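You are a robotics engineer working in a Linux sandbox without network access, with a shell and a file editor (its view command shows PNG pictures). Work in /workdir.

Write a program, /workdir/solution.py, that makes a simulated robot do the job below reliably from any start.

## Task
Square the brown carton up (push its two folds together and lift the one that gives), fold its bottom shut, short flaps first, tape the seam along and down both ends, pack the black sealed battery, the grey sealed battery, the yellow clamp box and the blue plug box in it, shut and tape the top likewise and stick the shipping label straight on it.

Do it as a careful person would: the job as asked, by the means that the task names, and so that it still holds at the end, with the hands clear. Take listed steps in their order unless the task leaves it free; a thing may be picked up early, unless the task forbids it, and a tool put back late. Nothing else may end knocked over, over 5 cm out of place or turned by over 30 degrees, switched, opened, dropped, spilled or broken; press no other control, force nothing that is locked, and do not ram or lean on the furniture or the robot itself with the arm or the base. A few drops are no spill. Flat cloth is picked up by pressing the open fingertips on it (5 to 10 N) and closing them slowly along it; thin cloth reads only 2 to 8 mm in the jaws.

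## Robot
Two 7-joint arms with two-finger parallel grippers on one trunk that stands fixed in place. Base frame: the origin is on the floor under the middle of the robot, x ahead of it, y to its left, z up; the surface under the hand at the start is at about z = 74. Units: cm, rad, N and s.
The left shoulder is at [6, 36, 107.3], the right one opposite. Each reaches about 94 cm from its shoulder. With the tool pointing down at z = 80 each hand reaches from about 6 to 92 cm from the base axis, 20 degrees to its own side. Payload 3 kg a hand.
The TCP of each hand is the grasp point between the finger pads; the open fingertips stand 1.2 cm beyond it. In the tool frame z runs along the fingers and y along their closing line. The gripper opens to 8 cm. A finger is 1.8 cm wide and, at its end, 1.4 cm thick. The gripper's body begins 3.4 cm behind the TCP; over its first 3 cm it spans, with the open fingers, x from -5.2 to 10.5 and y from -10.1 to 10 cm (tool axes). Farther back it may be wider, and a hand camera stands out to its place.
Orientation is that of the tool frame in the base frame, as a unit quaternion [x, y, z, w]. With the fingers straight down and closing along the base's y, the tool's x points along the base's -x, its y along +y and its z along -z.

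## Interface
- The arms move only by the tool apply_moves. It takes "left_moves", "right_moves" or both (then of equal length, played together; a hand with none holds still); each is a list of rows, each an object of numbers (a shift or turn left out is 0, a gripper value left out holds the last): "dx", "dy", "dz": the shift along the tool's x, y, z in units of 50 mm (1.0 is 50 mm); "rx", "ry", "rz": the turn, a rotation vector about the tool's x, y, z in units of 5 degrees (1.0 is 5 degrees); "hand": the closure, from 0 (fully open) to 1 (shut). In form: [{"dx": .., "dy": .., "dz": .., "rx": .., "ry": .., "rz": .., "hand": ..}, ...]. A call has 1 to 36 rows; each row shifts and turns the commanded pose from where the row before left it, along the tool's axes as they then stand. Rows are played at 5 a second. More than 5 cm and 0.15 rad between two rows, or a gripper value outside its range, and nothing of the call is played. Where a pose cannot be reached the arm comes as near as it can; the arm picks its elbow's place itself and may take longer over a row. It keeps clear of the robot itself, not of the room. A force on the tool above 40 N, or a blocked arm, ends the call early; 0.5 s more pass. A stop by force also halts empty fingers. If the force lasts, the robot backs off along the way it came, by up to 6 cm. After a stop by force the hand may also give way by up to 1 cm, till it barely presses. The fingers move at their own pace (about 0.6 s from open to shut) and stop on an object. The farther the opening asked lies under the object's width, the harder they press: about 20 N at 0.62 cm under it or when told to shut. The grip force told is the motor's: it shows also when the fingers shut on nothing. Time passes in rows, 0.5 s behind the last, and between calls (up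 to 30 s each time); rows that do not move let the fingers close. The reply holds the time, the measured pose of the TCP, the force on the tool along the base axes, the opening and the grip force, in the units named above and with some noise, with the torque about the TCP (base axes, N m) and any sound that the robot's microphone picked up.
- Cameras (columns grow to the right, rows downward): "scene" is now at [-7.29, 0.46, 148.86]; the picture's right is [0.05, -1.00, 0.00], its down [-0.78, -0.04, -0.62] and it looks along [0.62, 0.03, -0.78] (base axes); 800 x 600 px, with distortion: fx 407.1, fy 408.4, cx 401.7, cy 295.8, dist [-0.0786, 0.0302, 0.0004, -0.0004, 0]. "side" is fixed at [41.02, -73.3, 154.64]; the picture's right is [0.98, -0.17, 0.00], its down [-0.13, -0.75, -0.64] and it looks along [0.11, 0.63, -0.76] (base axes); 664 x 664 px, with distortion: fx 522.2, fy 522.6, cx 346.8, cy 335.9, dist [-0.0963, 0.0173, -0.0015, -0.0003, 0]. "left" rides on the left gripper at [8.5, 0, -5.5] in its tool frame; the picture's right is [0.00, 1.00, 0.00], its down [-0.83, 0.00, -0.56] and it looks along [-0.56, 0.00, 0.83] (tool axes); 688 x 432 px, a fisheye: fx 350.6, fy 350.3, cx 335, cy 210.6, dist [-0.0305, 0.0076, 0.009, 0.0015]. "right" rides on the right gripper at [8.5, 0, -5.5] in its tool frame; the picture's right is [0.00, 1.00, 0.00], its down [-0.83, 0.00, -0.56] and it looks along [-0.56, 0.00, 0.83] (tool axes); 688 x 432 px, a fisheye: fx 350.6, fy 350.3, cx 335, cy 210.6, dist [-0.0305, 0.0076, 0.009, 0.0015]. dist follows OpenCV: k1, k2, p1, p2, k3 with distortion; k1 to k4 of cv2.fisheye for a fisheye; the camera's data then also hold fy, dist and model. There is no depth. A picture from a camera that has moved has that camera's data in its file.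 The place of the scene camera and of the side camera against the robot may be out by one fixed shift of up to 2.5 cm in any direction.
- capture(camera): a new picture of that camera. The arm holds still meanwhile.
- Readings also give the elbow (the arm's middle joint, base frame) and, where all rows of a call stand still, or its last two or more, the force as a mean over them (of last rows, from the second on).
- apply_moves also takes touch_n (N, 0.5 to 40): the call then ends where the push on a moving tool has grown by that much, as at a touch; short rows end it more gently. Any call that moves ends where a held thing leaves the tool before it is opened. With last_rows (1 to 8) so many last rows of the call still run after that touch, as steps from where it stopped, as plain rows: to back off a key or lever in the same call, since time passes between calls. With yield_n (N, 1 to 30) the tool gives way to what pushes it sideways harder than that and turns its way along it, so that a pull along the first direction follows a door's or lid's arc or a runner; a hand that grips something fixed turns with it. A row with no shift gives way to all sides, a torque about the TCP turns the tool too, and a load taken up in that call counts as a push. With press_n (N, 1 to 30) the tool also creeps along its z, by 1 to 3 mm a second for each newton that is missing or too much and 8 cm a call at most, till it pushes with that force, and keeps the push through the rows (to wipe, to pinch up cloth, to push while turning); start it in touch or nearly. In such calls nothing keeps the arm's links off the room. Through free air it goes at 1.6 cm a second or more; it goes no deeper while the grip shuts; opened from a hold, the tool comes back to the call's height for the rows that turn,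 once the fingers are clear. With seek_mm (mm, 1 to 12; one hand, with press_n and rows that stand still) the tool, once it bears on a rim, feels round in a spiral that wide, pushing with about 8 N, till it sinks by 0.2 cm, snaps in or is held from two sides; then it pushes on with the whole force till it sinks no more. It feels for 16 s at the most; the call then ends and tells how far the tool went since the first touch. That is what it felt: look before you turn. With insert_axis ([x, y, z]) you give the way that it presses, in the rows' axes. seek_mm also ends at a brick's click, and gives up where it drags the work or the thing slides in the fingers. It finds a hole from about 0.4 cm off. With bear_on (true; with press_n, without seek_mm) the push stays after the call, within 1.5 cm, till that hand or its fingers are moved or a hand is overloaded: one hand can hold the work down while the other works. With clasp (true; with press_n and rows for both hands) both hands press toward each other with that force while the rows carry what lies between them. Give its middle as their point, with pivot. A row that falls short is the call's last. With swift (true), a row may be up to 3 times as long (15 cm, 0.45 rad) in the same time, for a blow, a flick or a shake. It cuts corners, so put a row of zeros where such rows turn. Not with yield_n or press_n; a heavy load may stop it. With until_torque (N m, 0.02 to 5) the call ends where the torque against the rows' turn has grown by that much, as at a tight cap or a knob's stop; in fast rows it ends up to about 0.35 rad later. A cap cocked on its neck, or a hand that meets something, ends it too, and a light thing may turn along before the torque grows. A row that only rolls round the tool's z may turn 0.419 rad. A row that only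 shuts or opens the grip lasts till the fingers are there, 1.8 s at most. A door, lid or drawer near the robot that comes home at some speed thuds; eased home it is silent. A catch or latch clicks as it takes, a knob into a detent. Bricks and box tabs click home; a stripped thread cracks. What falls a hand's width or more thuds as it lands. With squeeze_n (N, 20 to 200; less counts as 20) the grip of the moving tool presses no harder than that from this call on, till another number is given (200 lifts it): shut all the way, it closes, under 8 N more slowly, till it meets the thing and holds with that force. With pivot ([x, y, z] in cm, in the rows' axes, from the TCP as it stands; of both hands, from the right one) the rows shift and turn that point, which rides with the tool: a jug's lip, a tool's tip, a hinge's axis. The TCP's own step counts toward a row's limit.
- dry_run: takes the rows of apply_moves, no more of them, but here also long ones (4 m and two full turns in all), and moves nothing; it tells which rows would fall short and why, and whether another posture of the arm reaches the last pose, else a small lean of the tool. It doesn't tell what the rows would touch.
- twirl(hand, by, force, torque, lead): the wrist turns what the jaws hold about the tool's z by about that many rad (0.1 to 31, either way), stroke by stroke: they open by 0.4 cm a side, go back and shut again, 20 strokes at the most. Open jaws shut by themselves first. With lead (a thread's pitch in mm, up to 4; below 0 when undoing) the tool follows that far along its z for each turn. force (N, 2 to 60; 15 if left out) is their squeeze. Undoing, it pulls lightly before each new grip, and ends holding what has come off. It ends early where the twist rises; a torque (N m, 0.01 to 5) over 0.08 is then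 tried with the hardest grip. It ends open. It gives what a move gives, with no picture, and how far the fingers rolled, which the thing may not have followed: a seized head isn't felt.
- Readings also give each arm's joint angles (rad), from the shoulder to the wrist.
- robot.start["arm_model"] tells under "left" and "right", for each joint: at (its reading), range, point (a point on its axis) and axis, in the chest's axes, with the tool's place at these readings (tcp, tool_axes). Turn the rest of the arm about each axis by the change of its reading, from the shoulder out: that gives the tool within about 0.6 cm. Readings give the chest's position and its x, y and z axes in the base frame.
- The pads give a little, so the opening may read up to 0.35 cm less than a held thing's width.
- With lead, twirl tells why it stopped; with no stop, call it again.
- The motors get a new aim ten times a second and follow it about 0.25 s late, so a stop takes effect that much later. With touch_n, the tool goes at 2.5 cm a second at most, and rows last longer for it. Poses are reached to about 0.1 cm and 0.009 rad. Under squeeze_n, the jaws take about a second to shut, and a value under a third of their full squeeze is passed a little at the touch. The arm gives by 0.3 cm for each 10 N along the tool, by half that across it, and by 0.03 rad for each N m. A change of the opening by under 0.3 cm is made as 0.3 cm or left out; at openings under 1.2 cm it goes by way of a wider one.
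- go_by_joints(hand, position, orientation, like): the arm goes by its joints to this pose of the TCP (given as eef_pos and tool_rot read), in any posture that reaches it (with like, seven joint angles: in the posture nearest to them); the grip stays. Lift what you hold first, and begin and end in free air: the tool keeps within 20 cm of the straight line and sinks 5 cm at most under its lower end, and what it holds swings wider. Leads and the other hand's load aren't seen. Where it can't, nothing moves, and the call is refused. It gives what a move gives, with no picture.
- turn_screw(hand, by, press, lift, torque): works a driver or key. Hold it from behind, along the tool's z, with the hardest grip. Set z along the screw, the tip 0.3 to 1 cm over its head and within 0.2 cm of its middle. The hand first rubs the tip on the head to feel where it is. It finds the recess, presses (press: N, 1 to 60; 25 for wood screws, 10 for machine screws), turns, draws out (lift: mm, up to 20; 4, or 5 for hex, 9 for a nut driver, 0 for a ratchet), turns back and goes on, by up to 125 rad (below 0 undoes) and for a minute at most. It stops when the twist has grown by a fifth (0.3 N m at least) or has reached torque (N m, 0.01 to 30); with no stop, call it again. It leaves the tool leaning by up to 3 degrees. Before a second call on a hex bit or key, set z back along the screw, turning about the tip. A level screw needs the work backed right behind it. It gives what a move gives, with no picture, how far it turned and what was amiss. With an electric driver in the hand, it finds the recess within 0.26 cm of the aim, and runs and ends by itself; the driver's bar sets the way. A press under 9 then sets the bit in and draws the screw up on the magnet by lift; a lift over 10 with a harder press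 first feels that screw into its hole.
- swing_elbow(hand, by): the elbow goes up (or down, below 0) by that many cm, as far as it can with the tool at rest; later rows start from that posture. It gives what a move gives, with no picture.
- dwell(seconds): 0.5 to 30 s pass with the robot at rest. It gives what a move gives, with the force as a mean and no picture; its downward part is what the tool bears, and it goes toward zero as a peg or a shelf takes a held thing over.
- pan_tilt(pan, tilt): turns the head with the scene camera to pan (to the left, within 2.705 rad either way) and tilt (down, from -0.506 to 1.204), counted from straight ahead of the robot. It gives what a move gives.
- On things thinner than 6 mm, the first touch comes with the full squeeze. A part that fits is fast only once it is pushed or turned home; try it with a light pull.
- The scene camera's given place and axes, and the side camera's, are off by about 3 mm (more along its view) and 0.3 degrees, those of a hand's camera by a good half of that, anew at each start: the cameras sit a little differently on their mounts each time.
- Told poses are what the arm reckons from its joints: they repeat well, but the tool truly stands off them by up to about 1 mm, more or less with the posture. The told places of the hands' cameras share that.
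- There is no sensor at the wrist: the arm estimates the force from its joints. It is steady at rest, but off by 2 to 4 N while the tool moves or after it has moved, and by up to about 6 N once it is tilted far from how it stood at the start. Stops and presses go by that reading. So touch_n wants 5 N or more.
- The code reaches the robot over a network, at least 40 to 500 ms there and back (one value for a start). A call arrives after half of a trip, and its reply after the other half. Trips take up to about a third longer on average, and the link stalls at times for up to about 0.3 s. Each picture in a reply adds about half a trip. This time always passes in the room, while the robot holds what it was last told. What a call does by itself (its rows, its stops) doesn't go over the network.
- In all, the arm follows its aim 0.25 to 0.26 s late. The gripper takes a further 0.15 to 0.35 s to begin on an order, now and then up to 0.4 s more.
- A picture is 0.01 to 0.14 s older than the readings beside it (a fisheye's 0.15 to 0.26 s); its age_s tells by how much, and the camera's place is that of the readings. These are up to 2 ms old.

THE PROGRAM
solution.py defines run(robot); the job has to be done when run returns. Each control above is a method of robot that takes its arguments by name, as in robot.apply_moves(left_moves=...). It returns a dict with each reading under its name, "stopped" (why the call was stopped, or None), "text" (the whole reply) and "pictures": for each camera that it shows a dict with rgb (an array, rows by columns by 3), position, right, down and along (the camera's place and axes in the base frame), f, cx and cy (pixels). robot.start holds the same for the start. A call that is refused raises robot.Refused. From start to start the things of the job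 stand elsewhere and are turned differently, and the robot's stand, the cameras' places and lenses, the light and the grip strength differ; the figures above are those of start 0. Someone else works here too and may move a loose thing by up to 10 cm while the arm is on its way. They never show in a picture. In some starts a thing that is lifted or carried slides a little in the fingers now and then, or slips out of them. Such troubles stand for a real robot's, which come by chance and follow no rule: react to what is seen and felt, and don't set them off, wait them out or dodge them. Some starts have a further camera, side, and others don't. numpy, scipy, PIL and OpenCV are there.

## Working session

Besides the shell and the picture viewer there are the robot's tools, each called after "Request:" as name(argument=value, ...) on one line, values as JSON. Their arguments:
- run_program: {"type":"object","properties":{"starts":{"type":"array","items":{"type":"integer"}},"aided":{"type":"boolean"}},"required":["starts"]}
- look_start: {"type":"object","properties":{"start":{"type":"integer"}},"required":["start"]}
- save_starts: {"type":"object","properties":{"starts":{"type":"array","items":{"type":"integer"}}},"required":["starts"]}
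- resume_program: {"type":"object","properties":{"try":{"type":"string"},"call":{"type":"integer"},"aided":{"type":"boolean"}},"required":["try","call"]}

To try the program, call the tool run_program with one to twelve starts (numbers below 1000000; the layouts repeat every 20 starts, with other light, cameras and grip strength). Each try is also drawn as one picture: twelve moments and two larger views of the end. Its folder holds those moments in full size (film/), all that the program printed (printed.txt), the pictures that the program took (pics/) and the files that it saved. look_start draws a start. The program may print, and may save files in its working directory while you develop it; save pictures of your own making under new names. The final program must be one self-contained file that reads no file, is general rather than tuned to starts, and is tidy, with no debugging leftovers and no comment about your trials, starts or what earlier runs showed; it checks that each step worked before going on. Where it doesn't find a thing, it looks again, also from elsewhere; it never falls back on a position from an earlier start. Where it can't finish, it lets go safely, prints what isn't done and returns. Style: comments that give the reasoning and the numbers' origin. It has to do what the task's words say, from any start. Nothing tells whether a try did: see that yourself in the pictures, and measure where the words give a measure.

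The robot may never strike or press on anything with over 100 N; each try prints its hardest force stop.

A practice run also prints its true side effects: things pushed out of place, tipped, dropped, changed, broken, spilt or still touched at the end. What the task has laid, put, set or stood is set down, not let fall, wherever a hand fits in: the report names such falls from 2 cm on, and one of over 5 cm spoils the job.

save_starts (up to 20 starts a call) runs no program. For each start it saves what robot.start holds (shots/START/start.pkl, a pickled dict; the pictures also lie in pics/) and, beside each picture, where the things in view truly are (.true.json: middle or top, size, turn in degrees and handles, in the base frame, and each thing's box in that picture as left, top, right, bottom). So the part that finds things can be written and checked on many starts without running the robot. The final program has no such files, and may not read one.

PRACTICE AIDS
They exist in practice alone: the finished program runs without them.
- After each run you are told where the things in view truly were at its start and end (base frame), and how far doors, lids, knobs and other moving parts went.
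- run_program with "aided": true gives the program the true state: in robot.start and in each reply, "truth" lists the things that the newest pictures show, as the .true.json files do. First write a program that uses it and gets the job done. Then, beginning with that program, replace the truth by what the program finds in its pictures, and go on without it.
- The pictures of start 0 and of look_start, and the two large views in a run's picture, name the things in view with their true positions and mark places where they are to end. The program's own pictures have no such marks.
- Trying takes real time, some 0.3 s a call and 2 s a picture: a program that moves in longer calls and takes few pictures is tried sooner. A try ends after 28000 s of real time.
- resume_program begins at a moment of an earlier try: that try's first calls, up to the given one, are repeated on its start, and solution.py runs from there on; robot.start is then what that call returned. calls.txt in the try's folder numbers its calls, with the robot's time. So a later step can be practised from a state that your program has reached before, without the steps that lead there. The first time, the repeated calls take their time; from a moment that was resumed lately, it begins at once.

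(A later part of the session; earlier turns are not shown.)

```bash
cd /workdir && cat p2_vision.py
```

```text
# ------------------------------------------------------------------------------ pictures

CAMERA_AT = V(8.5, 0, -5.5)         # a hand's camera and its line of sight, in the tool's axes
CAMERA_ALONG = V(-0.5625, 0, 0.8268)


def look_pose(eye, target, back):
    """The pose from which a hand's camera at `eye` looks at `target`, the tool's x toward `back`."""
    axes = frame(target - eye, back) @ frame(CAMERA_ALONG, X).T
    return put(eye, axes, CAMERA_AT)


def ramp(value, zero, one):
    return np.clip((value - zero) / (one - zero), 0, 1)


def sample(image, uv):
    uv = np.asarray(uv, np.float32)
    return cv2.remap(image, uv[..., 0], uv[..., 1], cv2.INTER_LINEAR)


class View:
    """A picture with its camera. Colours are logarithms of ratios to the table's light grey,
    which takes out the camera's exposure and colour cast."""

    def __init__(self, data, shift=V(0, 0, 0), hand=None):
        self.eye = V(*data['position']) + shift
        self.axes = np.array([data['right'], data['down'], data['along']], float)
        self.focal = V(data['f'], data.get('fy', data['f']))
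        self.middle = V(data['cx'], data['cy'])
        self.fisheye = data.get('model') == 'fisheye'
        self.dist = V(*data.get('dist', [0] * 5))
        rgb = cv2.GaussianBlur(np.asarray(data['rgb'], np.float32), (0, 0), 0.8)
        self.size = rgb.shape[1::-1]
        grid = np.dstack(np.meshgrid(np.arange(1.5, self.size[0], 4), np.arange(1.5, self.size[1], 4)))
        rays = self.rays(grid).reshape(*grid.shape[:2], 3)
        seen = self.past_fingers(rays, *hand) if hand else np.ones(grid.shape[:2], bool)
        seen &= sample(rgb, grid).max(2) > 6            # a fisheye's corners are black
        self.seen = cv2.resize(seen.astype(np.float32), self.size)
        log = np.log(rgb + 4)                           # the 4 keeps dark pixels from running wild
        log -= self.table_colour(sample(log, grid), rays, seen)
        self.rgb = np.exp(log)
        self.light = log.mean(2)
        self.red, self.yellow = log[..., 0] - log[..., 1], log[..., 1] - log[..., 2]
        self.maps = {}

    def project(self, points):
        c = (np.asarray(points, float) - self.eye) @ self.axes.T
        k = self.dist
        if self.fisheye:
            r = np.hypot(c[..., 0], c[..., 1]) + 1e-9
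            t = np.minimum(np.arctan2(r, c[..., 2]), 1.5)
            xy = c[..., :2] * (t * (1 + k[0] * t**2 + k[1] * t**4 + k[2] * t**6 + k[3] * t**8) / r)[..., None]
        else:
            x, y = np.moveaxis(np.clip(c[..., :2] / np.maximum(c[..., 2:], 1e-3), -1.6, 1.6), -1, 0)
            r2 = x * x + y * y
            gain = 1 + k[0] * r2 + k[1] * r2**2 + k[4] * r2**3
            xy = np.stack([x * gain + 2 * k[2] * x * y + k[3] * (r2 + 2 * x * x),
                           y * gain + k[2] * (r2 + 2 * y * y) + 2 * k[3] * x * y], -1)
        return xy * self.focal + self.middle

    def rays(self, uv):
        lens = np.array([[self.focal[0], 0, self.middle[0]], [0, self.focal[1], self.middle[1]], [0, 0, 1]])
        undo = cv2.fisheye.undistortPoints if self.fisheye else cv2.undistortPoints
        flat = undo(np.asarray(uv, float).reshape(-1, 1, 2), lens, self.dist).reshape(-1, 2)
        return np.c_[flat, np.ones(len(flat))] @ self.axes

    @staticmethod
    def past_fingers(rays, axes, gap):
        """Which rays miss the hand's own fingers, whose near faces lie at x = 0.9 (1.3 with a margin)."""
        d = rays @ axes
        far = (1.3 - CAMERA_AT[0]) / np.minimum(d[..., 0], -1e-6)
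        y, z = far * d[..., 1], CAMERA_AT[2] + far * d[..., 2]
        return (z > 1.7) | ((z > -1.8) & (np.abs(y) < 0.75 * (gap / 2 - 0.5)))

    def table_colour(self, log, rays, seen):
        """The colour of the lighter half of the nearly grey pixels where the table should be."""
        spot = self.eye + rays * ((TABLE - self.eye[2]) / np.minimum(rays[..., 2:], -1e-6))
        grey = seen & (np.abs(np.diff(log, axis=2) + 0.04).max(2) < 0.14)
        there = grey & (np.abs(spot[..., 0] - 65) < 30) & (np.abs(spot[..., 1]) < 52)
        pixels = log[there if there.sum() > 200 else grey if grey.sum() > 50 else seen]
        return np.median(pixels[pixels.mean(1) >= np.median(pixels.mean(1))], axis=0)

    def darkness(self):
        """How much darker than the table each pixel is, soft shadows left out.

        Things end at sharp edges and shadows fade slowly (under 1.2 % a pixel), so the picture is
        summed up again from its steep slopes alone: Poisson's equation, solved by a cosine transform.
        """
        steep = ramp(np.hypot(*np.gradient(cv2.GaussianBlur(self.light, (0, 0), 1.2))), 0.008, 0.016)
        sources = waves = 0
        for axis, count in enumerate(steep.shape):
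            slope = np.diff(self.light, axis=axis) * np.maximum(np.delete(steep, 0, axis), np.delete(steep, -1, axis))
            sources = sources + np.diff(slope, axis=axis, prepend=0, append=0)
            waves = waves + np.expand_dims(2 * np.cos(np.pi * np.arange(count) / count) - 2, 1 - axis)
        waves[0, 0] = np.inf                            # the mean is free
        flat = fft.idctn(fft.dctn(sources) / waves).astype(np.float32)
        small, light, red, yellow = (cv2.resize(m, None, fx=0.125, fy=0.125, interpolation=cv2.INTER_AREA)
                                     for m in (flat, self.light, self.red, self.yellow))
        bare = (np.abs(red) < 0.05) & (np.abs(yellow) < 0.04) & (light > -0.6) & (light < 0.2)
        for _ in range(3):
            weight = bare.astype(np.float32) + 1e-4
            level = cv2.GaussianBlur(np.where(bare, small, small - light) * weight, (0, 0), 4) / cv2.GaussianBlur(weight, (0, 0), 4)
            bare &= small > level - 0.08
        return cv2.resize(level, self.size) - flat

    def colour(self, kind):
        """Two maps from 0 to 1: how much a pixel is of that colour, and one that drops at its edge.

        Against the table (red over green, green over blue) card reads (0.2, 0.3), tape
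        (0.4, 0.6), the yellow box (0.2, 1.0), the blue one (-0.4, -0.6) and the gun (0.7, 0);
        in brightness the grey battery reads -0.3 to -0.8 and the black one -0.8 to -1.5.
        """
        if kind not in self.maps:
            red, yellow = self.red, self.yellow
            warm, off_brown = 0.55 * red + 0.83 * yellow, np.abs(0.83 * red - 0.55 * yellow)
            grey = np.maximum(ramp(np.hypot(red, yellow + 0.06), 0.26, 0.16), ramp(red - np.abs(yellow), 0.2, 0.4))
            edge = None
            if kind == 'brown':
                area = ramp(warm, 0.10, 0.26) * ramp(off_brown, 0.30, 0.18)
            elif kind == 'tape':
                area = ramp(warm, 0.50, 0.60) * ramp(off_brown, 0.30, 0.18)
            elif kind == 'yellow':
                area = ramp(yellow - red, 0.25, 0.55)
            elif kind == 'blue':
                area = ramp(-red - yellow, 0.2, 0.5)
            elif kind == 'red':
                area = ramp(red - np.abs(yellow), 0.15, 0.42)
            elif kind == 'cream':
                area = ramp(yellow, 0.0, 0.035) * ramp(self.light, -1.3, -0.9)
            elif kind == 'white':
                area = ramp(self.light, -0.9, -0.2) * ramp(np.abs(warm), 0.28, 0.12)
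            else:
                dark = self.darkness()
                if kind == 'black':
                    area, edge = grey * ramp(dark, 0.55, 0.85), grey * ramp(dark, 0, 0.75)
                else:
                    area, edge = grey * ramp(dark, 0.10, 0.24) * ramp(dark, 1.2, 0.9), grey * ramp(dark, 0, 0.4)
            self.maps[kind] = area.astype(np.float32), (area if edge is None else edge).astype(np.float32)
        return self.maps[kind]

    def share(self, kind, points):
        """The part of these points that shows the colour; nan where they can't be seen."""
        uv = self.project(np.reshape(points, (1, -1, 3)))
        seen = sample(self.seen, uv) > 0.9
        return float(sample(self.colour(kind)[0], uv)[seen].mean()) if seen.mean() > 0.3 else math.nan


# ------------------------------------------------------------------------------ fitting shapes
# A shape is an array of flat four-sided faces. It is first slid over the coloured area of the
# pictures, then its outline is drawn onto their edges.

def face(corner, a, b):
    return [corner, corner + a, corner + a + b, corner + b]


def block(low, high):
    low, high = V(*low), V(*high)
    sides = np.diag(high - low)
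    return np.array([face(start, sign * sides[k - 1], sign * sides[k - 2])
                     for k in range(3) for start, sign in ((low, 1), (high, -1))])


def disc(middle, radius):
    rim = [middle + radius * heading(a) for a in range(0, 360, 15)]
    return np.array([[rim[k], rim[k + 1], rim[-k - 2], rim[-k - 1]] for k in range(11)])


def overlap(views, kind, faces):
    """The area (cm2) that the shape covers in the right colour, less that in a wrong one."""
    t = np.arange(3)[:, None] / 3
    rims = (faces[:, :, None] * (1 - t) + np.roll(faces, -1, 1)[:, :, None] * t).reshape(len(faces), -1, 3)
    total = 0.0
    for view in views:
        uv = view.project(rims)
        low = np.clip(uv.min((0, 1)), 0, view.size).astype(int)
        high = np.clip(uv.max((0, 1)) + 2, 0, view.size).astype(int)
        if (high - low).min() < 2:
            continue
        mask = np.zeros((high - low)[::-1], np.uint8)
        for rim in np.round((uv - low) * 8).astype(np.int32):
            cv2.fillPoly(mask, [rim], 1, shift=3)
        if ('vote', kind) not in view.maps:
            view.maps['vote', kind] = (2 * view.colour(kind)[0] - 1) * view.seen
        votes = view.maps['vote', kind][low[1]:high[1], low[0]:high[0]]
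        pixel = np.linalg.norm(faces.mean((0, 1)) - view.eye) / view.focal[0]
        total += cv2.mean(votes, mask)[0] * cv2.countNonZero(mask) * pixel**2
    return total


def climb(worth, start, steps, halvings=3):
    """Pattern search for the greatest worth."""
    best, steps = V(*start), V(*steps)
    most = worth(best)
    for _ in range(halvings + 1):
        for _ in range(12):
            before = most
            for change in np.diag(steps)[steps > 0]:
                for trial in (best + change, best - change):
                    value = worth(trial)
                    if value > most:
                        best, most = trial, value
                        break
            if most == before:
                break
        steps = steps / 2
    return best, most


def outline(view, faces, spacing=5.0):
    """Points on the shape's silhouette: face, corner, part of the edge, and outward normal in the picture."""
    ends = np.roll(faces, -1, 1)
    counts = np.clip(np.linalg.norm(view.project(ends) - view.project(faces), axis=2) / spacing, 1, 40).astype(int)
    which, corner = np.divmod(np.repeat(np.arange(counts.size), counts.ravel()), 4)
    part = np.concatenate([(np.arange(n) + 0.5) / n for n in counts.ravel()])[:, None]
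    along = ends[which, corner] - faces[which, corner]
    points = faces[which, corner] + part * along
    sight = points - view.eye
    across = np.cross(along, sight)
    across *= (np.linalg.norm(sight, axis=1) / view.focal[0] / (np.linalg.norm(across, axis=1) + 1e-9))[:, None]
    fences = np.cross(faces - view.eye, ends - view.eye).reshape(-1, 3)

    def covered(rays):
        side = (rays @ fences.T).reshape(len(rays), -1, 4)
        return ((side > 0).all(2) | (side < 0).all(2)).any(1)

    ahead, behind = covered(sight + 0.7 * across), covered(sight - 0.7 * across)
    uv = view.project(points)
    tangent = view.project(points + 0.01 * along) - uv
    normal = tangent[:, ::-1] * (1, -1) / (np.linalg.norm(tangent, axis=1, keepdims=True) + 1e-9)
    outward = view.project(points + across * np.where(behind, 1, -1)[:, None]) - uv
    normal *= np.sign((normal * outward).sum(1))[:, None]
    keep = (ahead != behind) & (sample(view.seen, uv[None])[0] > 0.99)
    return which[keep], corner[keep], part[keep], normal[keep]


def on_edges(faces, which, corner, part):
    return faces[which, corner] * (1 - part) + faces[which, (corner + 1) % 4] * part


def find_edges(view, kind, uv, normal, reach):
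    """How far along each normal (px) the colour ends at a sharp edge; nan where it doesn't."""
    offsets = np.arange(-reach - 3, reach + 3.1, 0.5)
    line = uv[:, None] + normal[:, None] * offsets[:, None]
    rgb, inside = sample(view.rgb, line), sample(view.colour(kind)[1], line)
    sharp = np.linalg.norm(rgb[:, 7:-3] - rgb[:, 3:-7], axis=2) / (np.linalg.norm(rgb[:, 5:-5], axis=2) + 0.5)
    drop = inside[:, :-10] - inside[:, 10:]
    offsets = offsets[5:-5]
    good = (drop > (0.15 if kind in ('grey', 'black') else 0.35)) & (sample(view.seen, line)[:, 5:-5] > 0.99)
    rows = np.arange(len(uv))
    best = (sharp * drop * good * np.exp(-(offsets / (1.5 * reach))**2))[:, 1:-1].argmax(1) + 1
    before, peak, after = (np.linalg.norm(rgb[rows, best + k + 7] - rgb[rows, best + k + 3], axis=1) for k in (-1, 0, 1))
    fine = np.clip((after - before) / np.maximum(4 * peak - 2 * before - 2 * after, 1e-6), -1.5, 1.5)
    return np.where(good[rows, best] & (sharp[rows, best] > 0.035), offsets[best] + 0.5 * fine, np.nan)


def refine(views, kind, shape, start, spread, reaches=(1.2, 0.8, 0.5, 0.35)):
    """Least squares on the outline. `spread` tells how far each number may be off its start.

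    Returns the numbers, and the part of the outline that lies on an edge within 0.3 cm.
    """
    start, spread = V(*start), V(*spread)
    best, support = start.copy(), 0.0
    for reach in reaches:
        faces, marks = shape(best), []
        for view in views:
            *where, normal = outline(view, faces)
            if len(normal):
                pixel = np.linalg.norm(faces.mean((0, 1)) - view.eye) / view.focal[0]
                uv = view.project(on_edges(faces, *where))
                found = find_edges(view, kind, uv, normal, int(np.clip(reach / pixel, 3, 30)))
                marks.append((view, where, normal, (uv * normal).sum(1) + found, pixel))
        if not marks:
            return start, 0.0

        def misses(numbers):
            moved = shape(numbers)
            return np.concatenate([((view.project(on_edges(moved, *where)) * normal).sum(1) - edge) * pixel
                                   for view, where, normal, edge, pixel in marks])

        miss = misses(best)
        hit = ~np.isnan(miss)
        slope = np.column_stack([(misses(best + 0.01 * change) - miss)[hit] * 100 for change in np.diag(spread)])
        step = np.zeros(len(best))
        for scale in (reach, reach / 2, reach / 3):
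            # Neighbouring points share their errors, so each counts as if it were 0.4 cm off.
            weight = 1 / (1 + ((miss[hit] + slope @ step) / scale)**2)**2 / 0.4**2
            step = np.linalg.solve(slope.T @ (slope * weight[:, None]) + np.eye(len(best)),
                                   -slope.T @ (weight * miss[hit]) - (best - start) / spread)
        best = best + step * spread
        support = float((np.abs(miss[hit] + slope @ step) < 0.3).sum() / max(len(miss), 12))
    return best, support


def standing(faces):
    """A rigid shape as a function of x, y and yaw."""
    return lambda numbers: Place(*numbers[:3]).point(faces)


def match(views, kind, faces, starts, steps=(1.6, 1.6, 16)):
    """The best place of a rigid shape near these starts, and how well it fits there (0 to 1)."""
    shape = standing(faces)
    rough = max((climb(lambda p: overlap(views, kind, shape(p)), start, steps, 2) for start in starts),
                key=lambda found: found[1])[0]
    numbers, support = refine(views, kind, shape, rough, (2, 2, 15))
    inner = faces.mean((0, 1)) + 0.7 * (faces - faces.mean((0, 1)))
    filled = [view.share(kind, Place(*numbers).point([inner, (inner + inner.mean(1, keepdims=True)) / 2] * 1))
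              for view in views]
    filled = [value for value in filled if not math.isnan(value)]
    return Place(*numbers), support * min(1.0, np.mean(filled) / 0.7) if filled else 0.0


# A plan of the table in cells of 0.5 cm: rows along x, columns along y.
PLAN_X, PLAN_Y = np.arange(10, 125, 0.5), np.arange(-100, 100, 0.5)
PLAN = np.dstack(np.meshgrid(PLAN_X, PLAN_Y, indexing='ij'))


def plan_of(view, image):
    return sample(image * view.seen, view.project(np.dstack([PLAN, np.full(PLAN.shape[:2], TABLE)])))


def spots(view, kind, height, blur, within, count):
    """The places where the colour is densest, taken to lie at that height over the table."""
    dense = cv2.GaussianBlur(plan_of(view, view.colour(kind)[0]) * within, (0, 0), 2 * blur)
    found = []
    while len(found) < count and dense.max() > 0.2:
        spot = PLAN[np.unravel_index(dense.argmax(), dense.shape)]
        found.append(spot + (view.eye[:2] - spot) * height / (view.eye[2] - TABLE))
        dense[np.linalg.norm(PLAN - spot, axis=2) < 4 * blur] = 0
    return found


# ------------------------------------------------------------------------------ the things

# Colour, length, width and height of the goods.
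GOODS = {'yellow clamp box': ('yellow', 8.5, 5.0, 4.0), 'blue plug box': ('blue', 8.0, 4.5, 4.5),
         'black sealed battery': ('black', 9.7, 4.3, 5.2), 'grey sealed battery': ('grey', 9.7, 2.5, 5.2)}
TERMINALS = 0.6                     # they stand out of a battery's top by this much

# The carton: half its length and width to the middle of the board, the board and a flap's width.
LONG, SHORT, BOARD, FLAP = 12.17, 8.68, 0.35, 8.6
# The height of the short flaps' creases when it stands on its open top flaps, and on its shut bottom.
ON_FLAPS, ON_BOTTOM = 18.3, 9.95
# Flat or as a tube its frame lies in the middle of the long wall that is on the table, with x
# toward the fold that has to be lifted. The upper layer's slots lie one short wall from the other fold.
FLAT = block((-11.9, -13.7, 0), (29.1, 13.7, 0.9))
SLOT = 2 * SHORT - LONG

# The red parts of the lying tape gun: the handle and the roll's hub. On its other side a plate hides some of both.
HUB = V(3.62, 1.02, 5.55)
GUN = {1: np.concatenate([block((-15.2, -2.8, 1.4), (-2.3, -0.85, 4.4)), disc(HUB, 3.75)]),
       -1: np.concatenate([block((-15.2, -2.8, 1.4), (-4, -0.85, 4.4)), np.maximum(disc(HUB, 3.75)[1:], (-9, 1.9, 0))])}
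# The label lies on its feeder, x pointing away from its free end.
LABEL_HIGH = 7.5
LABEL = np.array([face(V(-5.7, -3.8, 0), 11.4 * X, 7.6 * Y)])
# The face of the instruction card leans back from its foot.
LEAFLET = np.array([face(V(0, -21, 0), 42 * Y, V(15.7, 0, 26.5))])
FEEDER = block((-3.0, -5.9, 0), (8.3, 5.9, LABEL_HIGH))


def tube(numbers):
    """The carton lying with open ends: x, y, yaw and the angle of its short walls."""
    rise = 2 * (SHORT + BOARD / 2) * V(cos(numbers[3]), 0, sin(numbers[3]))
    near, along, deep = V(-LONG - BOARD / 2, -13.55, 0), (2 * LONG + BOARD) * X, 27.1 * Y
    return Place(*numbers[:3]).point([face(near, along, deep), face(near + rise, along, deep),
                                      face(near, rise, deep), face(near + along, rise, deep)])


def carton(numbers, crease):
    """The standing carton: x, y, yaw, its skew, and how far the flaps at +y, -y, +x and -x are folded in."""
    a, b = LONG + BOARD / 2, SHORT + BOARD / 2
    faces = [face(V(-a, -b, 0), 2 * a * X, 2 * b * Y)]
    for (out, along, far, half, high), fold in zip(((Y, X, b, a, crease + BOARD), (-Y, X, b, a, crease + BOARD),
                                                    (X, Y, a, b, crease), (-X, Y, a, b, crease)), numbers[4:]):
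        faces.append(face(far * out - half * along, 2 * half * along, high * Z))
        half -= 0.4
        faces.append(face((far - 0.1) * out - half * along + high * Z, 2 * half * along,
                          FLAP * (Z * cos(fold) - out * sin(fold))))
    faces = np.array(faces)
    faces[..., 0] += faces[..., 1] * sin(numbers[3])
    return Place(*numbers[:3]).point(faces)


class Item:
    """One of the goods as it lies: `size` is along its place's x, along its y, and upward."""

    def __init__(self, name, place, size):
        self.name, self.place, self.size = name, place, size

    def faces(self):
        return self.place.point(item_faces(self.size))


def item_faces(size):
    return block((-size[0] / 2, -size[1] / 2, 0), (size[0] / 2, size[1] / 2, size[2]))


def see_item(views, name, starts):
    """Tries the three faces it may lie on; the one it is meant to stand on wins a near tie."""
    kind, long, wide, high = GOODS[name]
    best, best_fit = None, 0.0
    for size, doubt in (((long, wide, high), 0), ((long, high, wide), 0.08), ((max(wide, high), min(wide, high), long), 0.12)):
        place, fit = match(views, kind, item_faces(size), starts)
        if fit - doubt > best_fit:
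            best, best_fit = Item(name, place, size), fit - doubt
        if best_fit > 0.9:
            break
    return best, best_fit


def search_item(view, name, within):
    found = [see_item([view], name, [(*spot, yaw) for yaw in (0, 60, 120)])
             for spot in spots(view, GOODS[name][0], 2.5, 1.5, within, 3)]
    return max(found + [(None, 0.0)], key=lambda pair: pair[1])


def search_flat(view, within):
    """The flat carton, turned the way its dark slots tell."""
    middle = FLAT.mean((0, 1))
    spot = spots(view, 'brown', 0.9, 7, within, 1)
    if not spot:
        return None, 0.0
    place, fit = match([view], 'brown', FLAT - middle * X, [(*spot[0], yaw) for yaw in (0, 60, 120)], (3, 3, 16))
    ways = [Place(*(place.origin - middle[0] * heading(yaw))[:2], wrap(yaw)) for yaw in (place.yaw, place.yaw + 180)]

    def slot_depth(way):
        lines = [[(SLOT + du, v, 1.3) for v in (-12, -10, -8, -6, 6, 8, 10, 12)] for du in np.arange(-2, 2.1, 0.2)]
        light = sample(view.light, view.project(way.point(lines))).mean(1)
        return np.median(light) - light.min()

    return max(ways, key=slot_depth), fit


def see_gun_at(view, near):
    """The round hub fits whichever way the gun is turned, so the fit counts only as far as the handle shows.

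    With the plate on top, a third of the outline is the plate's and not quite where the shape has it.
    """
    place, fit = match([view], 'red', GUN[near.side] * (1, near.side, 1), [(near.x, near.y, near.yaw)])
    fit *= 1 if near.side > 0 else 1.5
    place = Place(place.x, place.y, place.yaw, near.side)
    return place, fit * np.nan_to_num(view.share('red', place.point([(x, -1.83, 4) for x in np.arange(-14.5, -5, 0.5)])))


def search_gun(view, within):
    """Each red spot may be the hub of a gun that lies rightly, or the handle or the hub of one that doesn't."""
    def worth(place):
        return overlap([view], 'red', place.point(GUN[place.side]))

    found = []
    for spot in spots(view, 'red', 5, 2, within, 2):
        for side, part in ((1, HUB), (-1, V(-9.6, -1.83, 0)), (-1, HUB + 2.2 * Y)):
            starts = [Place(*(spot - Place(0, 0, yaw, side).point(part)[:2]), yaw, side) for yaw in range(-180, 180, 6)]
            found.append(see_gun_at(view, max(starts, key=worth)))
    return max(found, key=lambda pair: worth(pair[0])) if found else (None, 0.0)


def see_label(views, starts):
    """The label on its feeder: a white patch in a dark block."""
    def worth(numbers):
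        place = Place(*numbers)
        return overlap(views, 'black', place.point(FEEDER)) - 2 * overlap(views, 'black', place.point(LABEL + LABEL_HIGH * Z))

    rough = max((climb(worth, start, (2, 2, 12)) for start in starts), key=lambda found: found[1])[0]
    numbers, support = refine(views, 'white', standing(LABEL + LABEL_HIGH * Z), rough, (2, 2, 15))
    return Place(*numbers), support


def search_label(view, within):
    found = [see_label([view], [(spot[0] + dx, spot[1], yaw) for dx in (-3, 2) for yaw in (-25, 0, 25)])
             for spot in spots(view, 'black', 5, 4, within, 3)]
    return max(found + [(None, 0.0)], key=lambda pair: pair[1])


def table_edges(view):
    """The rectangle (front, back, right, left) that holds the most light grey and the least else."""
    bare = (np.abs(view.red) < 0.09) & (np.abs(view.yellow) < 0.09) & (view.light > -0.42)
    votes = plan_of(view, bare.astype(np.float32)) - 0.45
    rows, columns = slice(None), slice(*np.searchsorted(PLAN_Y, (-55, 55)))

    def best_run(values):
        sums = np.r_[0, np.cumsum(values)]
        end = int((sums - np.minimum.accumulate(sums)).argmax())
        return slice(int(sums[:end + 1].argmin()), end)

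    for _ in range(2):
        rows = best_run((votes[:, columns] - 0.1).sum(1))
        columns = best_run(votes[rows].sum(0))
    if rows.stop - rows.start < 80 or columns.stop - columns.start < 160:
        return None
    return PLAN_X[rows.start], PLAN_X[rows.stop - 1], PLAN_Y[columns.start], PLAN_Y[columns.stop - 1]


def on_table(edges, margin=0.0):
    front, back, right, left = edges
    return ((PLAN[..., 0] > front + margin) & (PLAN[..., 0] < back - margin)
            & (PLAN[..., 1] > right + margin) & (PLAN[..., 1] < left - margin))


def hidden_by(view, faces, margin):
    """The cells of the plan that this shape hides from the view."""
    points = faces.reshape(-1, 3)
    shadow = view.eye + (points - view.eye) * ((TABLE - view.eye[2]) / (points[:, 2:] - view.eye[2]))
    return footprint(shadow, margin)


def footprint(points, margin=0.0):
    """The cells of the plan within `margin` of the points' convex hull."""
    cells = (np.reshape(points, (-1, 3))[:, 1::-1] - (PLAN_Y[0], PLAN_X[0])) * 2
    mask = np.ones(PLAN.shape[:2], np.uint8)
    cv2.fillConvexPoly(mask, cv2.convexHull(np.round(cells).astype(np.int32)), 0)
    return cv2.distanceTransform(mask, cv2.DIST_L2, 5) <= 2 * margin


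def search_leaflet(view, edges):
    """The instruction card stands at the back of the table, cream against the table and the wall."""
    shape = standing(LEAFLET)
    starts = [(x, y, 0) for x in np.arange(55, edges[1] - 10, 8) for y in np.arange(edges[2] + 20, edges[3] - 19, 10)]
    starts.sort(key=lambda start: -overlap([view], 'cream', shape(start)))
    return match([view], 'cream', LEAFLET, starts[:3], (4, 4, 8))
```

```bash
cd /workdir && cat dbg.py; echo ------; cat ls_; echo ------; cat lq; echo -----; cat x1.py; echo -----; cat kin.py | head -60; ls runs | tail -30
```

```text
# ===== practice-only logging =====
import sys as _sys, json as _json, time as _time, traceback as _tb
_log = open('log.txt', 'w')
def LOG(*a): print(*a, file=_log, flush=True)
_T = {}; _W = ['']
JOINTS = True
_J0 = solid.__code__.co_firstlineno - 6
def _carton():
    o = []
    for n, v in _T.items():
        if n == 'brown carton inside': o.append('B%s/%d' % (v['top'], v['yaw']))
        elif n == 'brown carton' and abs(v['tilt'] - 90) > 1: o.append('C%s/%d/t%d' % (v['centre'], v['yaw'], v['tilt']))
        elif n.endswith('flap') and 1.5 <= abs(v['now']) and abs(v['now'] - 90) > 1.5: o.append('%s=%d' % (''.join(w[:1] if w != 'back' else 'k' for w in n.split()[2:4]), round(v['now'])))
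        elif n == 'red tape gun' and any(w in _W[0] for w in ('gun', 'run_tape', 'experi', 'feel')): o.append('G%s/%d/t%d' % (v['centre'], v['yaw'], v['tilt']) if _job[0].arms.gap('right') > 3 else 'Gh%s/%d/t%d' % (np.round((v['centre'] - _job[0].arms.pose('right')[0]) @ _job[0].arms.pose('right')[1] + V(2.8, -1.83, 0), 1).tolist(), v['yaw'], v['tilt']))
        elif n in GOODS and 'put_in' in _W[0] and v['centre'][1] < 20: o.append('%s%s/%d/t%d' % (n[:3], v['centre'], v['yaw'], v['tilt']))
        elif n.endswith('left wall'): o.append('w=%d' % v['now'])
    return ' '.join(sorted(o)).replace(', ', ',')
def _where():
    f = _sys._getframe(2)
    while f.f_code.co_name in ('go', 'one', 'travel', 'jaws', 'bear', 'wait', 'take', 'view', 'unwind', '<listcomp>', '<dictcomp>'): f = f.f_back
    return '%s:%d' % (f.f_code.co_name[:10], f.f_lineno - _J0)
_take = Arms.take
_prev = ''
_moved = [HANDS]
_go = Arms.go
def go(self, left=None, right=None, **k):
    _moved[0] = [h for h, w in zip(HANDS, (left, right)) if w is not None]
    try: return _go(self, left, right, **k)
    finally: _moved[0] = HANDS
Arms.go = go
def _logged(self, reply):
    _take(self, reply)
    if reply.get('truth') is not None:
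        _T.clear(); _T.update({t['name']: t for t in reply['truth']})
    if reply.get('pictures'):
        LOG('%6.1f %s PIC %s' % (self.now['time_s'], _where(), list(reply['pictures'])))
        with open('pics.jsonl', 'a') as f: f.write(_json.dumps(dict(t=reply.get('time_s'), at=_where(), cam=list(reply['pictures']), truth=reply.get('truth'), gap={h: self.gap(h) for h in HANDS}, state=_dump(_job[0]))) + '\n')
        return reply
    global _prev
    _W[0] = _where(); c = _carton(); c, _prev = ('' if c == _prev else c), c
    L = self.now; r = lambda v: '[' + ','.join('%.0f' % x for x in v) + ']'; q = lambda v: '[' + ','.join('%.1f' % x for x in v) + ']'
    short = [k[:12] + str(reply[k]) for k in reply if 'out of reach' in k]
    LOG('%6.1f' % L['time_s'], _where(), *['%s%s F%s g%.1f%s' % (h[0].upper(), q(L[h + '_eef_pos']), r(L[h + '_force']), L[h + '_finger_gap'], '/%dN' % L[h + '_finger_force'] if L[h + '_finger_force'] > 5 and L[h + '_finger_gap'] > 1 else '') for h in HANDS if h in _moved[0]], c,
        *(['J' + ''.join(q(L[h + '_joint angles']) for h in HANDS if h in _moved[0])] if JOINTS and {_sys._getframe(k).f_code.co_name for k in (1, 2, 3)} & {'travel', 'unwind'} or short else []), reply.get('heard') or '', ('!! ' + reply['stopped'][11:130].replace('the force on the tool changed by as much as was asked', 'TOUCH').split('; the comm')[0]) if reply.get('stopped') else '', *short)
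    return reply
Arms.take = _logged
def _dump(o):
    if isinstance(o, Job): return {k: _dump(v) for k, v in vars(o).items() if k not in ('robot', 'arms', 'put_back')}
    if isinstance(o, Place): return ['#P', float(o.x), float(o.y), float(o.yaw), o.side]
    if isinstance(o, Item): return ['#I', o.name, _dump(o.place), list(o.size)]
    if isinstance(o, np.ndarray): return ['#A', o.tolist()]
    if isinstance(o, dict): return {k: _dump(v) for k, v in o.items()}
    if isinstance(o, (list, tuple)): return [_dump(v) for v in o]
    return o.item() if isinstance(o, np.generic) else o
def _load(o):
    if isinstance(o, dict): return {k: _load(v) for k, v in o.items()}
    if isinstance(o, list) and o and o[0] == '#P': return Place(*o[1:])
    if isinstance(o, list) and o and o[0] == '#I': return Item(o[1], _load(o[2]), tuple(o[3]))
    if isinstance(o, list) and o and o[0] == '#A': return np.array(o[1])
    if isinstance(o, list): return [_load(v) for v in o]
    return o
def _tr(n):
    t = _T.get(n); return t and '%s %s t%s' % (t.get('centre') or t.get('top'), t['yaw'], t.get('tilt'))
def _wrap(owner, name, show):
    f = getattr(owner, name) if owner else globals()[name]
    def g(*a, **k):
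        r = f(*a, **k); LOG('       >', name, show(r, *a)); return r
    setattr(owner, name, g) if owner else globals().__setitem__(name, g)
_wrap(Job, 'see_flat', lambda r, j: (j.flat, _tr('brown carton')))
_wrap(Job, 'covered', lambda r, j: round(r))
_wrap(Job, 'handle_angle', lambda r, j: round(r, 1))
_wrap(Job, 'taped', lambda r, j: r)
_lg = Job.let_go
def _let_go(j):
    e = _sys.exc_info()[1]; e and LOG('TROUBLE', repr(e)[:120], [f.name + ':' + str(f.lineno - _J0) for f in _tb.extract_tb(e.__traceback__)][-4:]); _lg(j)
Job.let_go = _let_go
_wrap(Job, 'see_tube', lambda r, j: (j.flat, round(j.opened), _tr('brown carton'), _carton()))
_wrap(Job, 'see_box', lambda r, j, *a: (j.box, np.round(j.flaps), _carton()))
_wrap(Job, 'still_there', lambda r, j, n: (r, n, j.items[n].place, j.items[n].size, _tr(n)))
_wrap(Job, 'find_item', lambda r, j, n, *a: (n, j.items[n].place, j.items[n].size, _tr(n)))
_wrap(Job, 'choose_station', lambda r, j: (j.station, j.start))
_wrap(Job, 'find_gun', lambda r, j, *a: (j.gun, j.gun.side, _tr('red tape gun')))
_wrap(Job, 'take_gun', lambda r, j: (j.gun, _tr('red tape gun')))
_wrap(Job, 'take_label', lambda r, j: (j.label, _tr('shipping label')))
_wrap(Job, 'feel', lambda r, j, *a: (np.round(r[0], 2), r[1], np.round(j.roller_at(), 2)))
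_wrap(Job, 'put_in', lambda r, j, i, *a: (i.name, _tr(i.name)))
_wrap(Arms, 'reaches', lambda r, a, h, w: (r, np.round(w[-1][0]), np.round(w[-1][1][:, 2], 1)))
_refine = refine
def refine(*a, **k):
    r = _refine(*a, **k)
    if _sys._getframe(1).f_code.co_name in ('see_box', 'see_tube', 'survey'): LOG('       > refine', np.round(r[0], 1), 'fit %.2f' % r[1])
    return r
_job = [None]
_steps = Job.steps
def _all_steps(self):
    _job[0] = self
    if RESUME: vars(self).update(_load(RESUME['state']))
    def logged(k, name, step):
        def go():
            LOG('=== STEP', k, name)
            with open('steps.jsonl', 'a') as f: f.write(_json.dumps(dict(step=k, t=self.arms.now['time_s'], state=_dump(self))) + '\n')
            try: step()
            except BaseException as e:
                LOG('FAILED', repr(e), ''.join(_tb.format_tb(e.__traceback__)[-3:]) if not isinstance(e, Trouble) else [f.name + ':' + str(f.lineno) for f in _tb.extract_tb(e.__traceback__)]); raise
        return name, go
    return [logged(k, *s) for k, s in enumerate(_steps(self))][RESUME['step'] if RESUME else 0:LAST + 1]
Job.steps = _all_steps
------
#!/bin/bash
# ls_ runprefix : one-line events per run
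for d in /workdir/runs/$1*; do echo "## $(basename $d) $(grep -c . $d/printed.txt)"; grep -E 'TROUBLE|FAILED|!!|# label|taped False|thud|crack|still_there \((np.)?False|run_tape.*snap|find_item' $d/log.txt | grep -vE "TOUCH|snap, rip|rip, snap, rip" | awk 'NR>4 || !/find_item/' | sed -E 's/ [fkrl][bt]=-?[0-9]+//g; s/B\[[^ ]* //; s/ J\[[^ ]*//; s/(bla|blu|gre|yel)\[[^ ]* //g; s/ w=[0-9]+//; s/np\.//; s/ +/ /g; s/\(the readings.*//; s/(run_tape:[0-9]+) R[^ ]* (F[^ ]* g[^ ]*).* snap/\1 \2 snap/' | cut -c1-${2:-170}; done
------
#!/bin/bash
W=260 /workdir/lg $1 | sed -E 's/ [fkrl][bt]=-?[0-9]+//g; s/L\[4[12]\.[0-9],4[12][^R]*//; s/B\[[^ ]* //; s/ J\[[^ ]*//; s/ +$//' | cut -c1-${2:-130}
-----
DROPS = [('far', 2), ('near', 2), ('far', 3), ('near', 3),('near',4), ('far', 4)]
def experiment(j,a):
    top=j.crease+1.5*BOARD; wall=LONG+BOARD/2+ROLLER_RADIUS
    j.home=None
    for kind,t in DROPS:
        j.park(); j.take_gun()
        def on(high): return j.box(V(-7.5 if kind=='far' else 2, 0, top + high), frame(slant(heading(-52), 33), -heading(-52)), TIP_FORE)
        a.travel(top + 12, OPEN, left=on(7)); a.go(left=on(0.3), step=0.8); a.bear('left', 16)
        a.go(right=j.lifting_gun(), step=1.6, turn=6)
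        j.askew=0
        if kind=='far':
            w=[j.roller(15, 12, 40, -32, 55), j.roller(17, 12, 8, -18, 40), j.roller(17, 12, 8, -5, 30), j.roller(wall + 1.6, top-6.5, 8)]
        else:
            w=[j.roller(-2, 12, 50, -28, 60), j.roller(-9, 12, 42, -23, 50), j.roller(-16, top - 4, 35, -15, 35),j.roller(-17, top - 5.5, 35, -5, 10)]
        a.go(right=w[:t],step=3)
        LOG('DROP',kind,t,np.round(j.roller_at(),1))
        a.jaws(4,'right'); a.wait(1.5); LOG('LANDED',_tr('red tape gun'),_carton())
        j.put_back.clear(); j.let_go()
        j.see_box((50,50,89,89)); j.find_gun()
        j.see_gun()
-----
import pickle, numpy as np, math
from base import *
from scipy.optimize import least_squares
S0=pickle.load(open('/workdir/shots/0/start.pkl','rb'))
CH=np.array(S0['chest position'])
def rod(a,t):
    K=np.array([[0,-a[2],a[1]],[a[2],0,-a[0]],[-a[1],a[0],0]]); return np.eye(3)+math.sin(t)*K+(1-math.cos(t))*K@K
class Arm:
    def __init__(s,h):
        m=S0['arm_model'][h]; s.at=np.array(m['at']); s.rng=np.array(m['range']); s.pt=np.array(m['point'])+CH
        s.ax=np.array([unit(a) for a in m['axis']]); s.tcp=np.array(m['tcp'])+CH; s.T=Rot.from_matrix(np.array(m['tool_axes']).T).as_matrix()
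    def fk(s,q):
        R=np.eye(3); t=np.zeros(3); P=[]; A=[]
        for i in range(7):
            P.append(R@s.pt[i]+t); A.append(R@s.ax[i])
            Q=rod(s.ax[i],q[i]-s.at[i]); t=t+R@(s.pt[i]-Q@s.pt[i]); R=R@Q
        return R@s.tcp+t, R@s.T, np.array(P), np.array(A)
    def margin(s,q): return np.minimum(q-s.rng[:,0], s.rng[:,1]-q)
    def step(s,q,p,R,n=8):
        for _ in range(n):
            a,B,P,A=s.fk(q); e=np.r_[(p-a)/30, Rot.from_matrix(R@B.T).as_rotvec()]
            J=np.vstack([np.cross(A,a-P).T/30, A.T]); Ji=J.T@np.linalg.inv(J@J.T+1e-4*np.eye(6))
            lo=np.maximum(0,0.6-(q-s.rng[:,0])); hi=np.maximum(0,0.6-(s.rng[:,1]-q))
            g=(lo-hi)*0.3+0.004*(s.at-q)
            dq=Ji@e+(np.eye(7)-Ji@J)@g; dq*=min(1,0.3/np.abs(dq).max())
            q=np.clip(q+dq,s.rng[:,0],s.rng[:,1])
        a,B,P,A=s.fk(q)
        return q, np.linalg.norm(p-a), math.degrees(Rot.from_matrix(R@B.T).magnitude())
    def follow(s,way,q=None,verbose=True):
        q=s.at.copy() if q is None else q; p,R=s.fk(q)[:2]; out=[]
        for a,B in way:
            w=Rot.from_matrix(R.T@B).as_rotvec(); n=max(1,math.ceil(np.linalg.norm(a-p)/3),math.ceil(np.linalg.norm(w)/.12)); we=wr=0; mm=9
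            for k in range(1,n+1):
                q,e,r=s.step(q,p+(a-p)*k/n,R@Rot.from_rotvec(w*k/n).as_matrix()); we=max(we,e); wr=max(wr,r); mm=min(mm,s.margin(q).min())
            p,R=a,B; P=s.fk(q)[2]; out.append((we,wr,mm))
            if verbose: print(np.round(a,0),'err %.1f %.0f'%(we,wr),'q',np.round(q,2),'m%d %.2f'%(s.margin(q).argmin()+1,mm),'elb',np.round(P[3]),'wr',np.round(P[4]))
        s.q=q; return np.array(out)
LA,RA=Arm('left'),Arm('right')
def tilt(d, t): return d*math.sin(math.radians(t)) - Z*math.cos(math.radians(t))
072_start0
072_start1
072_start2
072_start3
072_start4
072_start6
073_start3
074_start3
075_start0
075_start10
075_start11
075_start7
075_start8
075_start9
076_start7
077_start7
078_start7
079_start12
079_start13
079_start14
079_start15
079_start18
079_start5
080_start15
081_start15
082_start13
083_start13
084_start13
085_start13
086_start13
```

```bash
cd /workdir && W=260 ./lg 079_start14 | tail -40 | cut -c1-330; grep -n "drag" runs/075_start11/log.txt | cut -c1-300 | head -20
```

```text
 112.2 park:121 R[41.8,-42.0,109.8] F[-2,-1,1] g8.0 B[43.2,-3.1,82.8]/13 C[42.2,1.2,74.2]/13/t0 J[-0.1,-0.6,-0.1,2.6,-0.0,1.2,-0.9]  
 114.5 watch:131 L[35.2,19.6,112.8] F[-1,-1,0] g8.0 R[35.3,-17.2,112.8] F[-3,1,0] g8.0 B[43.2,-3.1,82.8]/13 C[42.2,1.2,74.2]/13/t0 w=2 J[0.4,-0.9,0.2,2.7,0.0,1.1,-1.1][0.3,-0.8,0.2,2.7,0.1,1.1,-1.1]  
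 114.5 watch:133 PIC ['left']
 114.5 watch:133 PIC ['right']
       > refine [42.3  1.2 12.9 -0.8] fit 0.64
       > see_tube ((42.3, 1.2, 12.9 deg), -1, '[42.2, 1.2, 74.2] 13.0 t0', 'B[43.2,-3.1,82.8]/13 C[42.2,1.2,74.2]/13/t0 w=2')
 117.3 watch:131 L[43.9,22.0,112.1] F[-1,-1,0] g8.0 R[43.8,-15.7,112.2] F[-0,-1,1] g8.0  J[0.3,-0.6,0.1,2.5,-0.1,1.0,-1.2][0.2,-0.5,0.3,2.5,-0.0,1.0,-1.1]  
 117.3 watch:133 PIC ['left']
 117.3 watch:133 PIC ['right']
       > see_flat ((42.1, 1.3, 12.5 deg), '[42.2, 1.2, 74.2] 13.0 t0')
       > choose_station ((52.0, 7.0, 0.0 deg), (52.0, 15.0, -90.0 deg))
 122.4 drag:445 L[33.9,5.4,98.0] F[-1,-1,1] g8.0 R[53.1,-1.2,97.2] F[0,-2,-0] g8.0  J[0.1,-0.4,0.7,2.6,0.3,0.8,0.6][0.3,0.2,0.3,2.1,-0.1,0.9,-1.5]   left hand ourow 14 (row 14: the arm would meet the other arm; short by 1.5 cm and 0.105 rad)
TROUBLE Trouble('a pose is out of reach') ['drag:445', 'travel:-537', 'go:1168', 'go:-553']
 123.4 let_go:96 L[33.9,5.4,98.0] F[-1,-1,1] g8.0 R[53.1,-1.3,97.2] F[0,-2,-0] g8.0   
 124.7 let_go:97 L[33.8,5.4,101.0] F[-1,0,1] g8.0  J[0.1,-0.4,0.7,2.6,0.3,0.9,0.6]   left hand ourow 3 (row 3: the arm would meet the other arm; short by 1.5 cm and 0.0 rad)
 125.7 park:121 L[33.8,5.4,102.1] F[-0,1,-1] g8.0  J[0.1,-0.5,0.7,2.6,0.3,0.9,0.6]   left hand ourow 1 (row 1: the arm would meet the other arm; short by 3.3 cm and 0.0 rad)
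 128.7 park:123 L[42.0,42.0,110.0] F[0,1,-1] g8.0 R[53.1,-1.3,97.2] F[1,-0,2] g8.0  J[-0.1,-0.6,-0.1,2.6,-0.1,1.2,-0.9][0.3,0.2,0.3,2.1,-0.1,0.9,-1.5]  
 129.7 let_go:96 L[42.0,42.0,109.9] F[-0,1,-1] g8.0 R[53.1,-1.3,97.2] F[1,-0,2] g8.0   
 131.1 let_go:97 R[53.0,-1.3,103.2] F[-1,-2,-2] g8.0   
 135.0 park:121 R[42.0,-42.0,109.9] F[0,-2,-2] g8.0 B[43.2,-3.1,82.8]/13 C[42.2,1.2,74.2]/13/t0 J[-0.2,-0.6,-0.0,2.6,0.0,1.2,-1.0]  
 137.3 watch:131 L[35.3,19.7,112.8] F[-1,1,-1] g8.0 R[35.1,-17.2,112.8] F[1,1,-2] g8.0 B[43.2,-3.1,82.8]/13 C[42.2,1.2,74.2]/13/t0 w=2 J[0.4,-0.9,0.2,2.7,0.0,1.1,-1.1][0.3,-0.8,0.3,2.7,0.1,1.1,-1.1]  
 137.3 watch:133 PIC ['left']
 137.3 watch:133 PIC ['right']
       > refine [42.4  1.2 12.9 -0.9] fit 0.64
       > see_tube ((42.4, 1.2, 12.9 deg), -1, '[42.2, 1.2, 74.2] 13.0 t0', 'B[43.2,-3.1,82.8]/13 C[42.2,1.2,74.2]/13/t0 w=2')
 140.0 watch:131 L[43.8,22.0,112.1] F[-0,3,-2] g8.0 R[43.9,-15.7,112.2] F[1,-1,-0] g8.0  J[0.3,-0.6,0.1,2.5,-0.1,1.0,-1.2][0.2,-0.5,0.3,2.5,0.0,1.0,-1.1]  
 140.0 watch:133 PIC ['left']
 140.0 watch:133 PIC ['right']
       > see_flat ((42.1, 1.2, 12.5 deg), '[42.2, 1.2, 74.2] 13.0 t0')
       > choose_station ((52.0, 7.0, 0.0 deg), (52.0, 15.0, -90.0 deg))
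 145.2 drag:445 L[33.8,5.2,97.9] F[-0,1,1] g8.0 R[53.0,-1.2,97.2] F[-2,1,-1] g8.0  J[0.1,-0.3,0.7,2.6,0.3,0.8,0.6][0.2,0.2,0.4,2.1,-0.1,0.9,-1.5]   left hand ourow 14 (row 14: the arm would meet the other arm; short by 1.2 cm and 0.087 rad)
FAILED Trouble('a pose is out of reach') ['go:2033', '<lambda>:1905', 'attempt:899', 'square:1309', 'lay_out_flat:1253', 'drag:1236', 'travel:254', 'go:1959', 'go:238']
TROUBLE Trouble('a pose is out of reach') ['drag:445', 'travel:-537', 'go:1168', 'go:-553']
 146.1 let_go:96 L[33.8,5.2,97.9] F[-1,0,1] g8.0 R[53.0,-1.2,97.2] F[-2,1,-0] g8.0   
 148.0 let_go:97 L[33.8,5.2,102.4] F[-1,-0,-1] g8.0  J[0.1,-0.5,0.8,2.6,0.4,1.0,0.6]   left hand ourow 4 (row 4: the arm would meet the other arm; short by 1.5 cm and 0.0 rad)
 148.9 park:121 L[33.8,5.2,102.4] F[-1,-0,-1] g8.0  J[0.1,-0.5,0.8,2.6,0.4,1.0,0.6]   left hand ourow 1 (row 1: the arm would meet the other arm; short by 3.8 cm and 0.0 rad)
 151.9 park:123 L[42.0,42.0,110.0] F[-1,0,-0] g8.0 R[53.0,-1.2,97.2] F[-2,1,-0] g8.0  J[-0.1,-0.6,-0.1,2.6,-0.1,1.2,-0.9][0.2,0.2,0.4,2.1,-0.1,0.9,-1.5]  
 152.9 let_go:96 L[42.0,42.0,110.0] F[-2,1,-0] g8.0 R[53.0,-1.2,97.2] F[-2,1,-0] g8.0   
 154.3 let_go:97 R[53.0,-1.3,103.1] F[1,0,-0] g8.0   
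 158.1 park:121 R[41.8,-42.0,109.9] F[1,-2,-1] g8.0 B[43.2,-3.1,82.8]/13 C[42.2,1.2,74.2]/13/t0 J[-0.2,-0.6,0.1,2.6,0.0,1.2,-1.0]  
87: 127.2 drag:442 L[43.8,15.8,79.1] F[3,0,4] g8.0 R[43.2,-4.3,77.2] F[-1,-0,-1] g8.0 B[39.2,7.0,82.8]/-93 w=2 J[1.4,0.4,-0.7,2.5,0.9,0.4,-1.7][0.8,0.4,-0.0,2.4,0.1,0.3,-0.9]   left hand ourow 12 (row 12: the arm would meet the other arm; short by 1.9 cm and 0.0 rad)
88:TROUBLE Trouble('a pose is out of reach') ['drag:442', 'travel:-518', 'go:1066', 'go:-534']
106: 154.7 drag:442 L[43.6,15.7,77.2] F[2,0,-0] g8.0 R[43.2,-4.3,77.2] F[0,0,-0] g8.0  J[0.4,0.4,0.1,2.6,-0.2,0.2,-1.0][0.8,0.4,-0.1,2.4,0.1,0.3,-0.9]  
107: 156.8 drag:444 L[43.7,15.8,76.1] F[1,-0,1] g8.0   !! row 6 (left hand): TOUCH
108: 158.5 drag:444 R[43.3,-4.3,76.6] F[0,-0,-0] g8.0   !! row 4 (right hand): TOUCH
109: 164.0 drag:446 L[51.8,27.1,76.1] F[-1,6,10] g8.0 R[52.0,7.1,76.6] F[-2,3,6] g8.0 B[47.2,18.0,82.8]/-89 C[51.7,18.1,74.2]/-89/t0 w=2  
110: 165.3 drag:447 L[51.7,27.1,78.8] F[-2,2,-0] g8.0 R[52.1,6.9,79.2] F[0,0,-1] g8.0   
```

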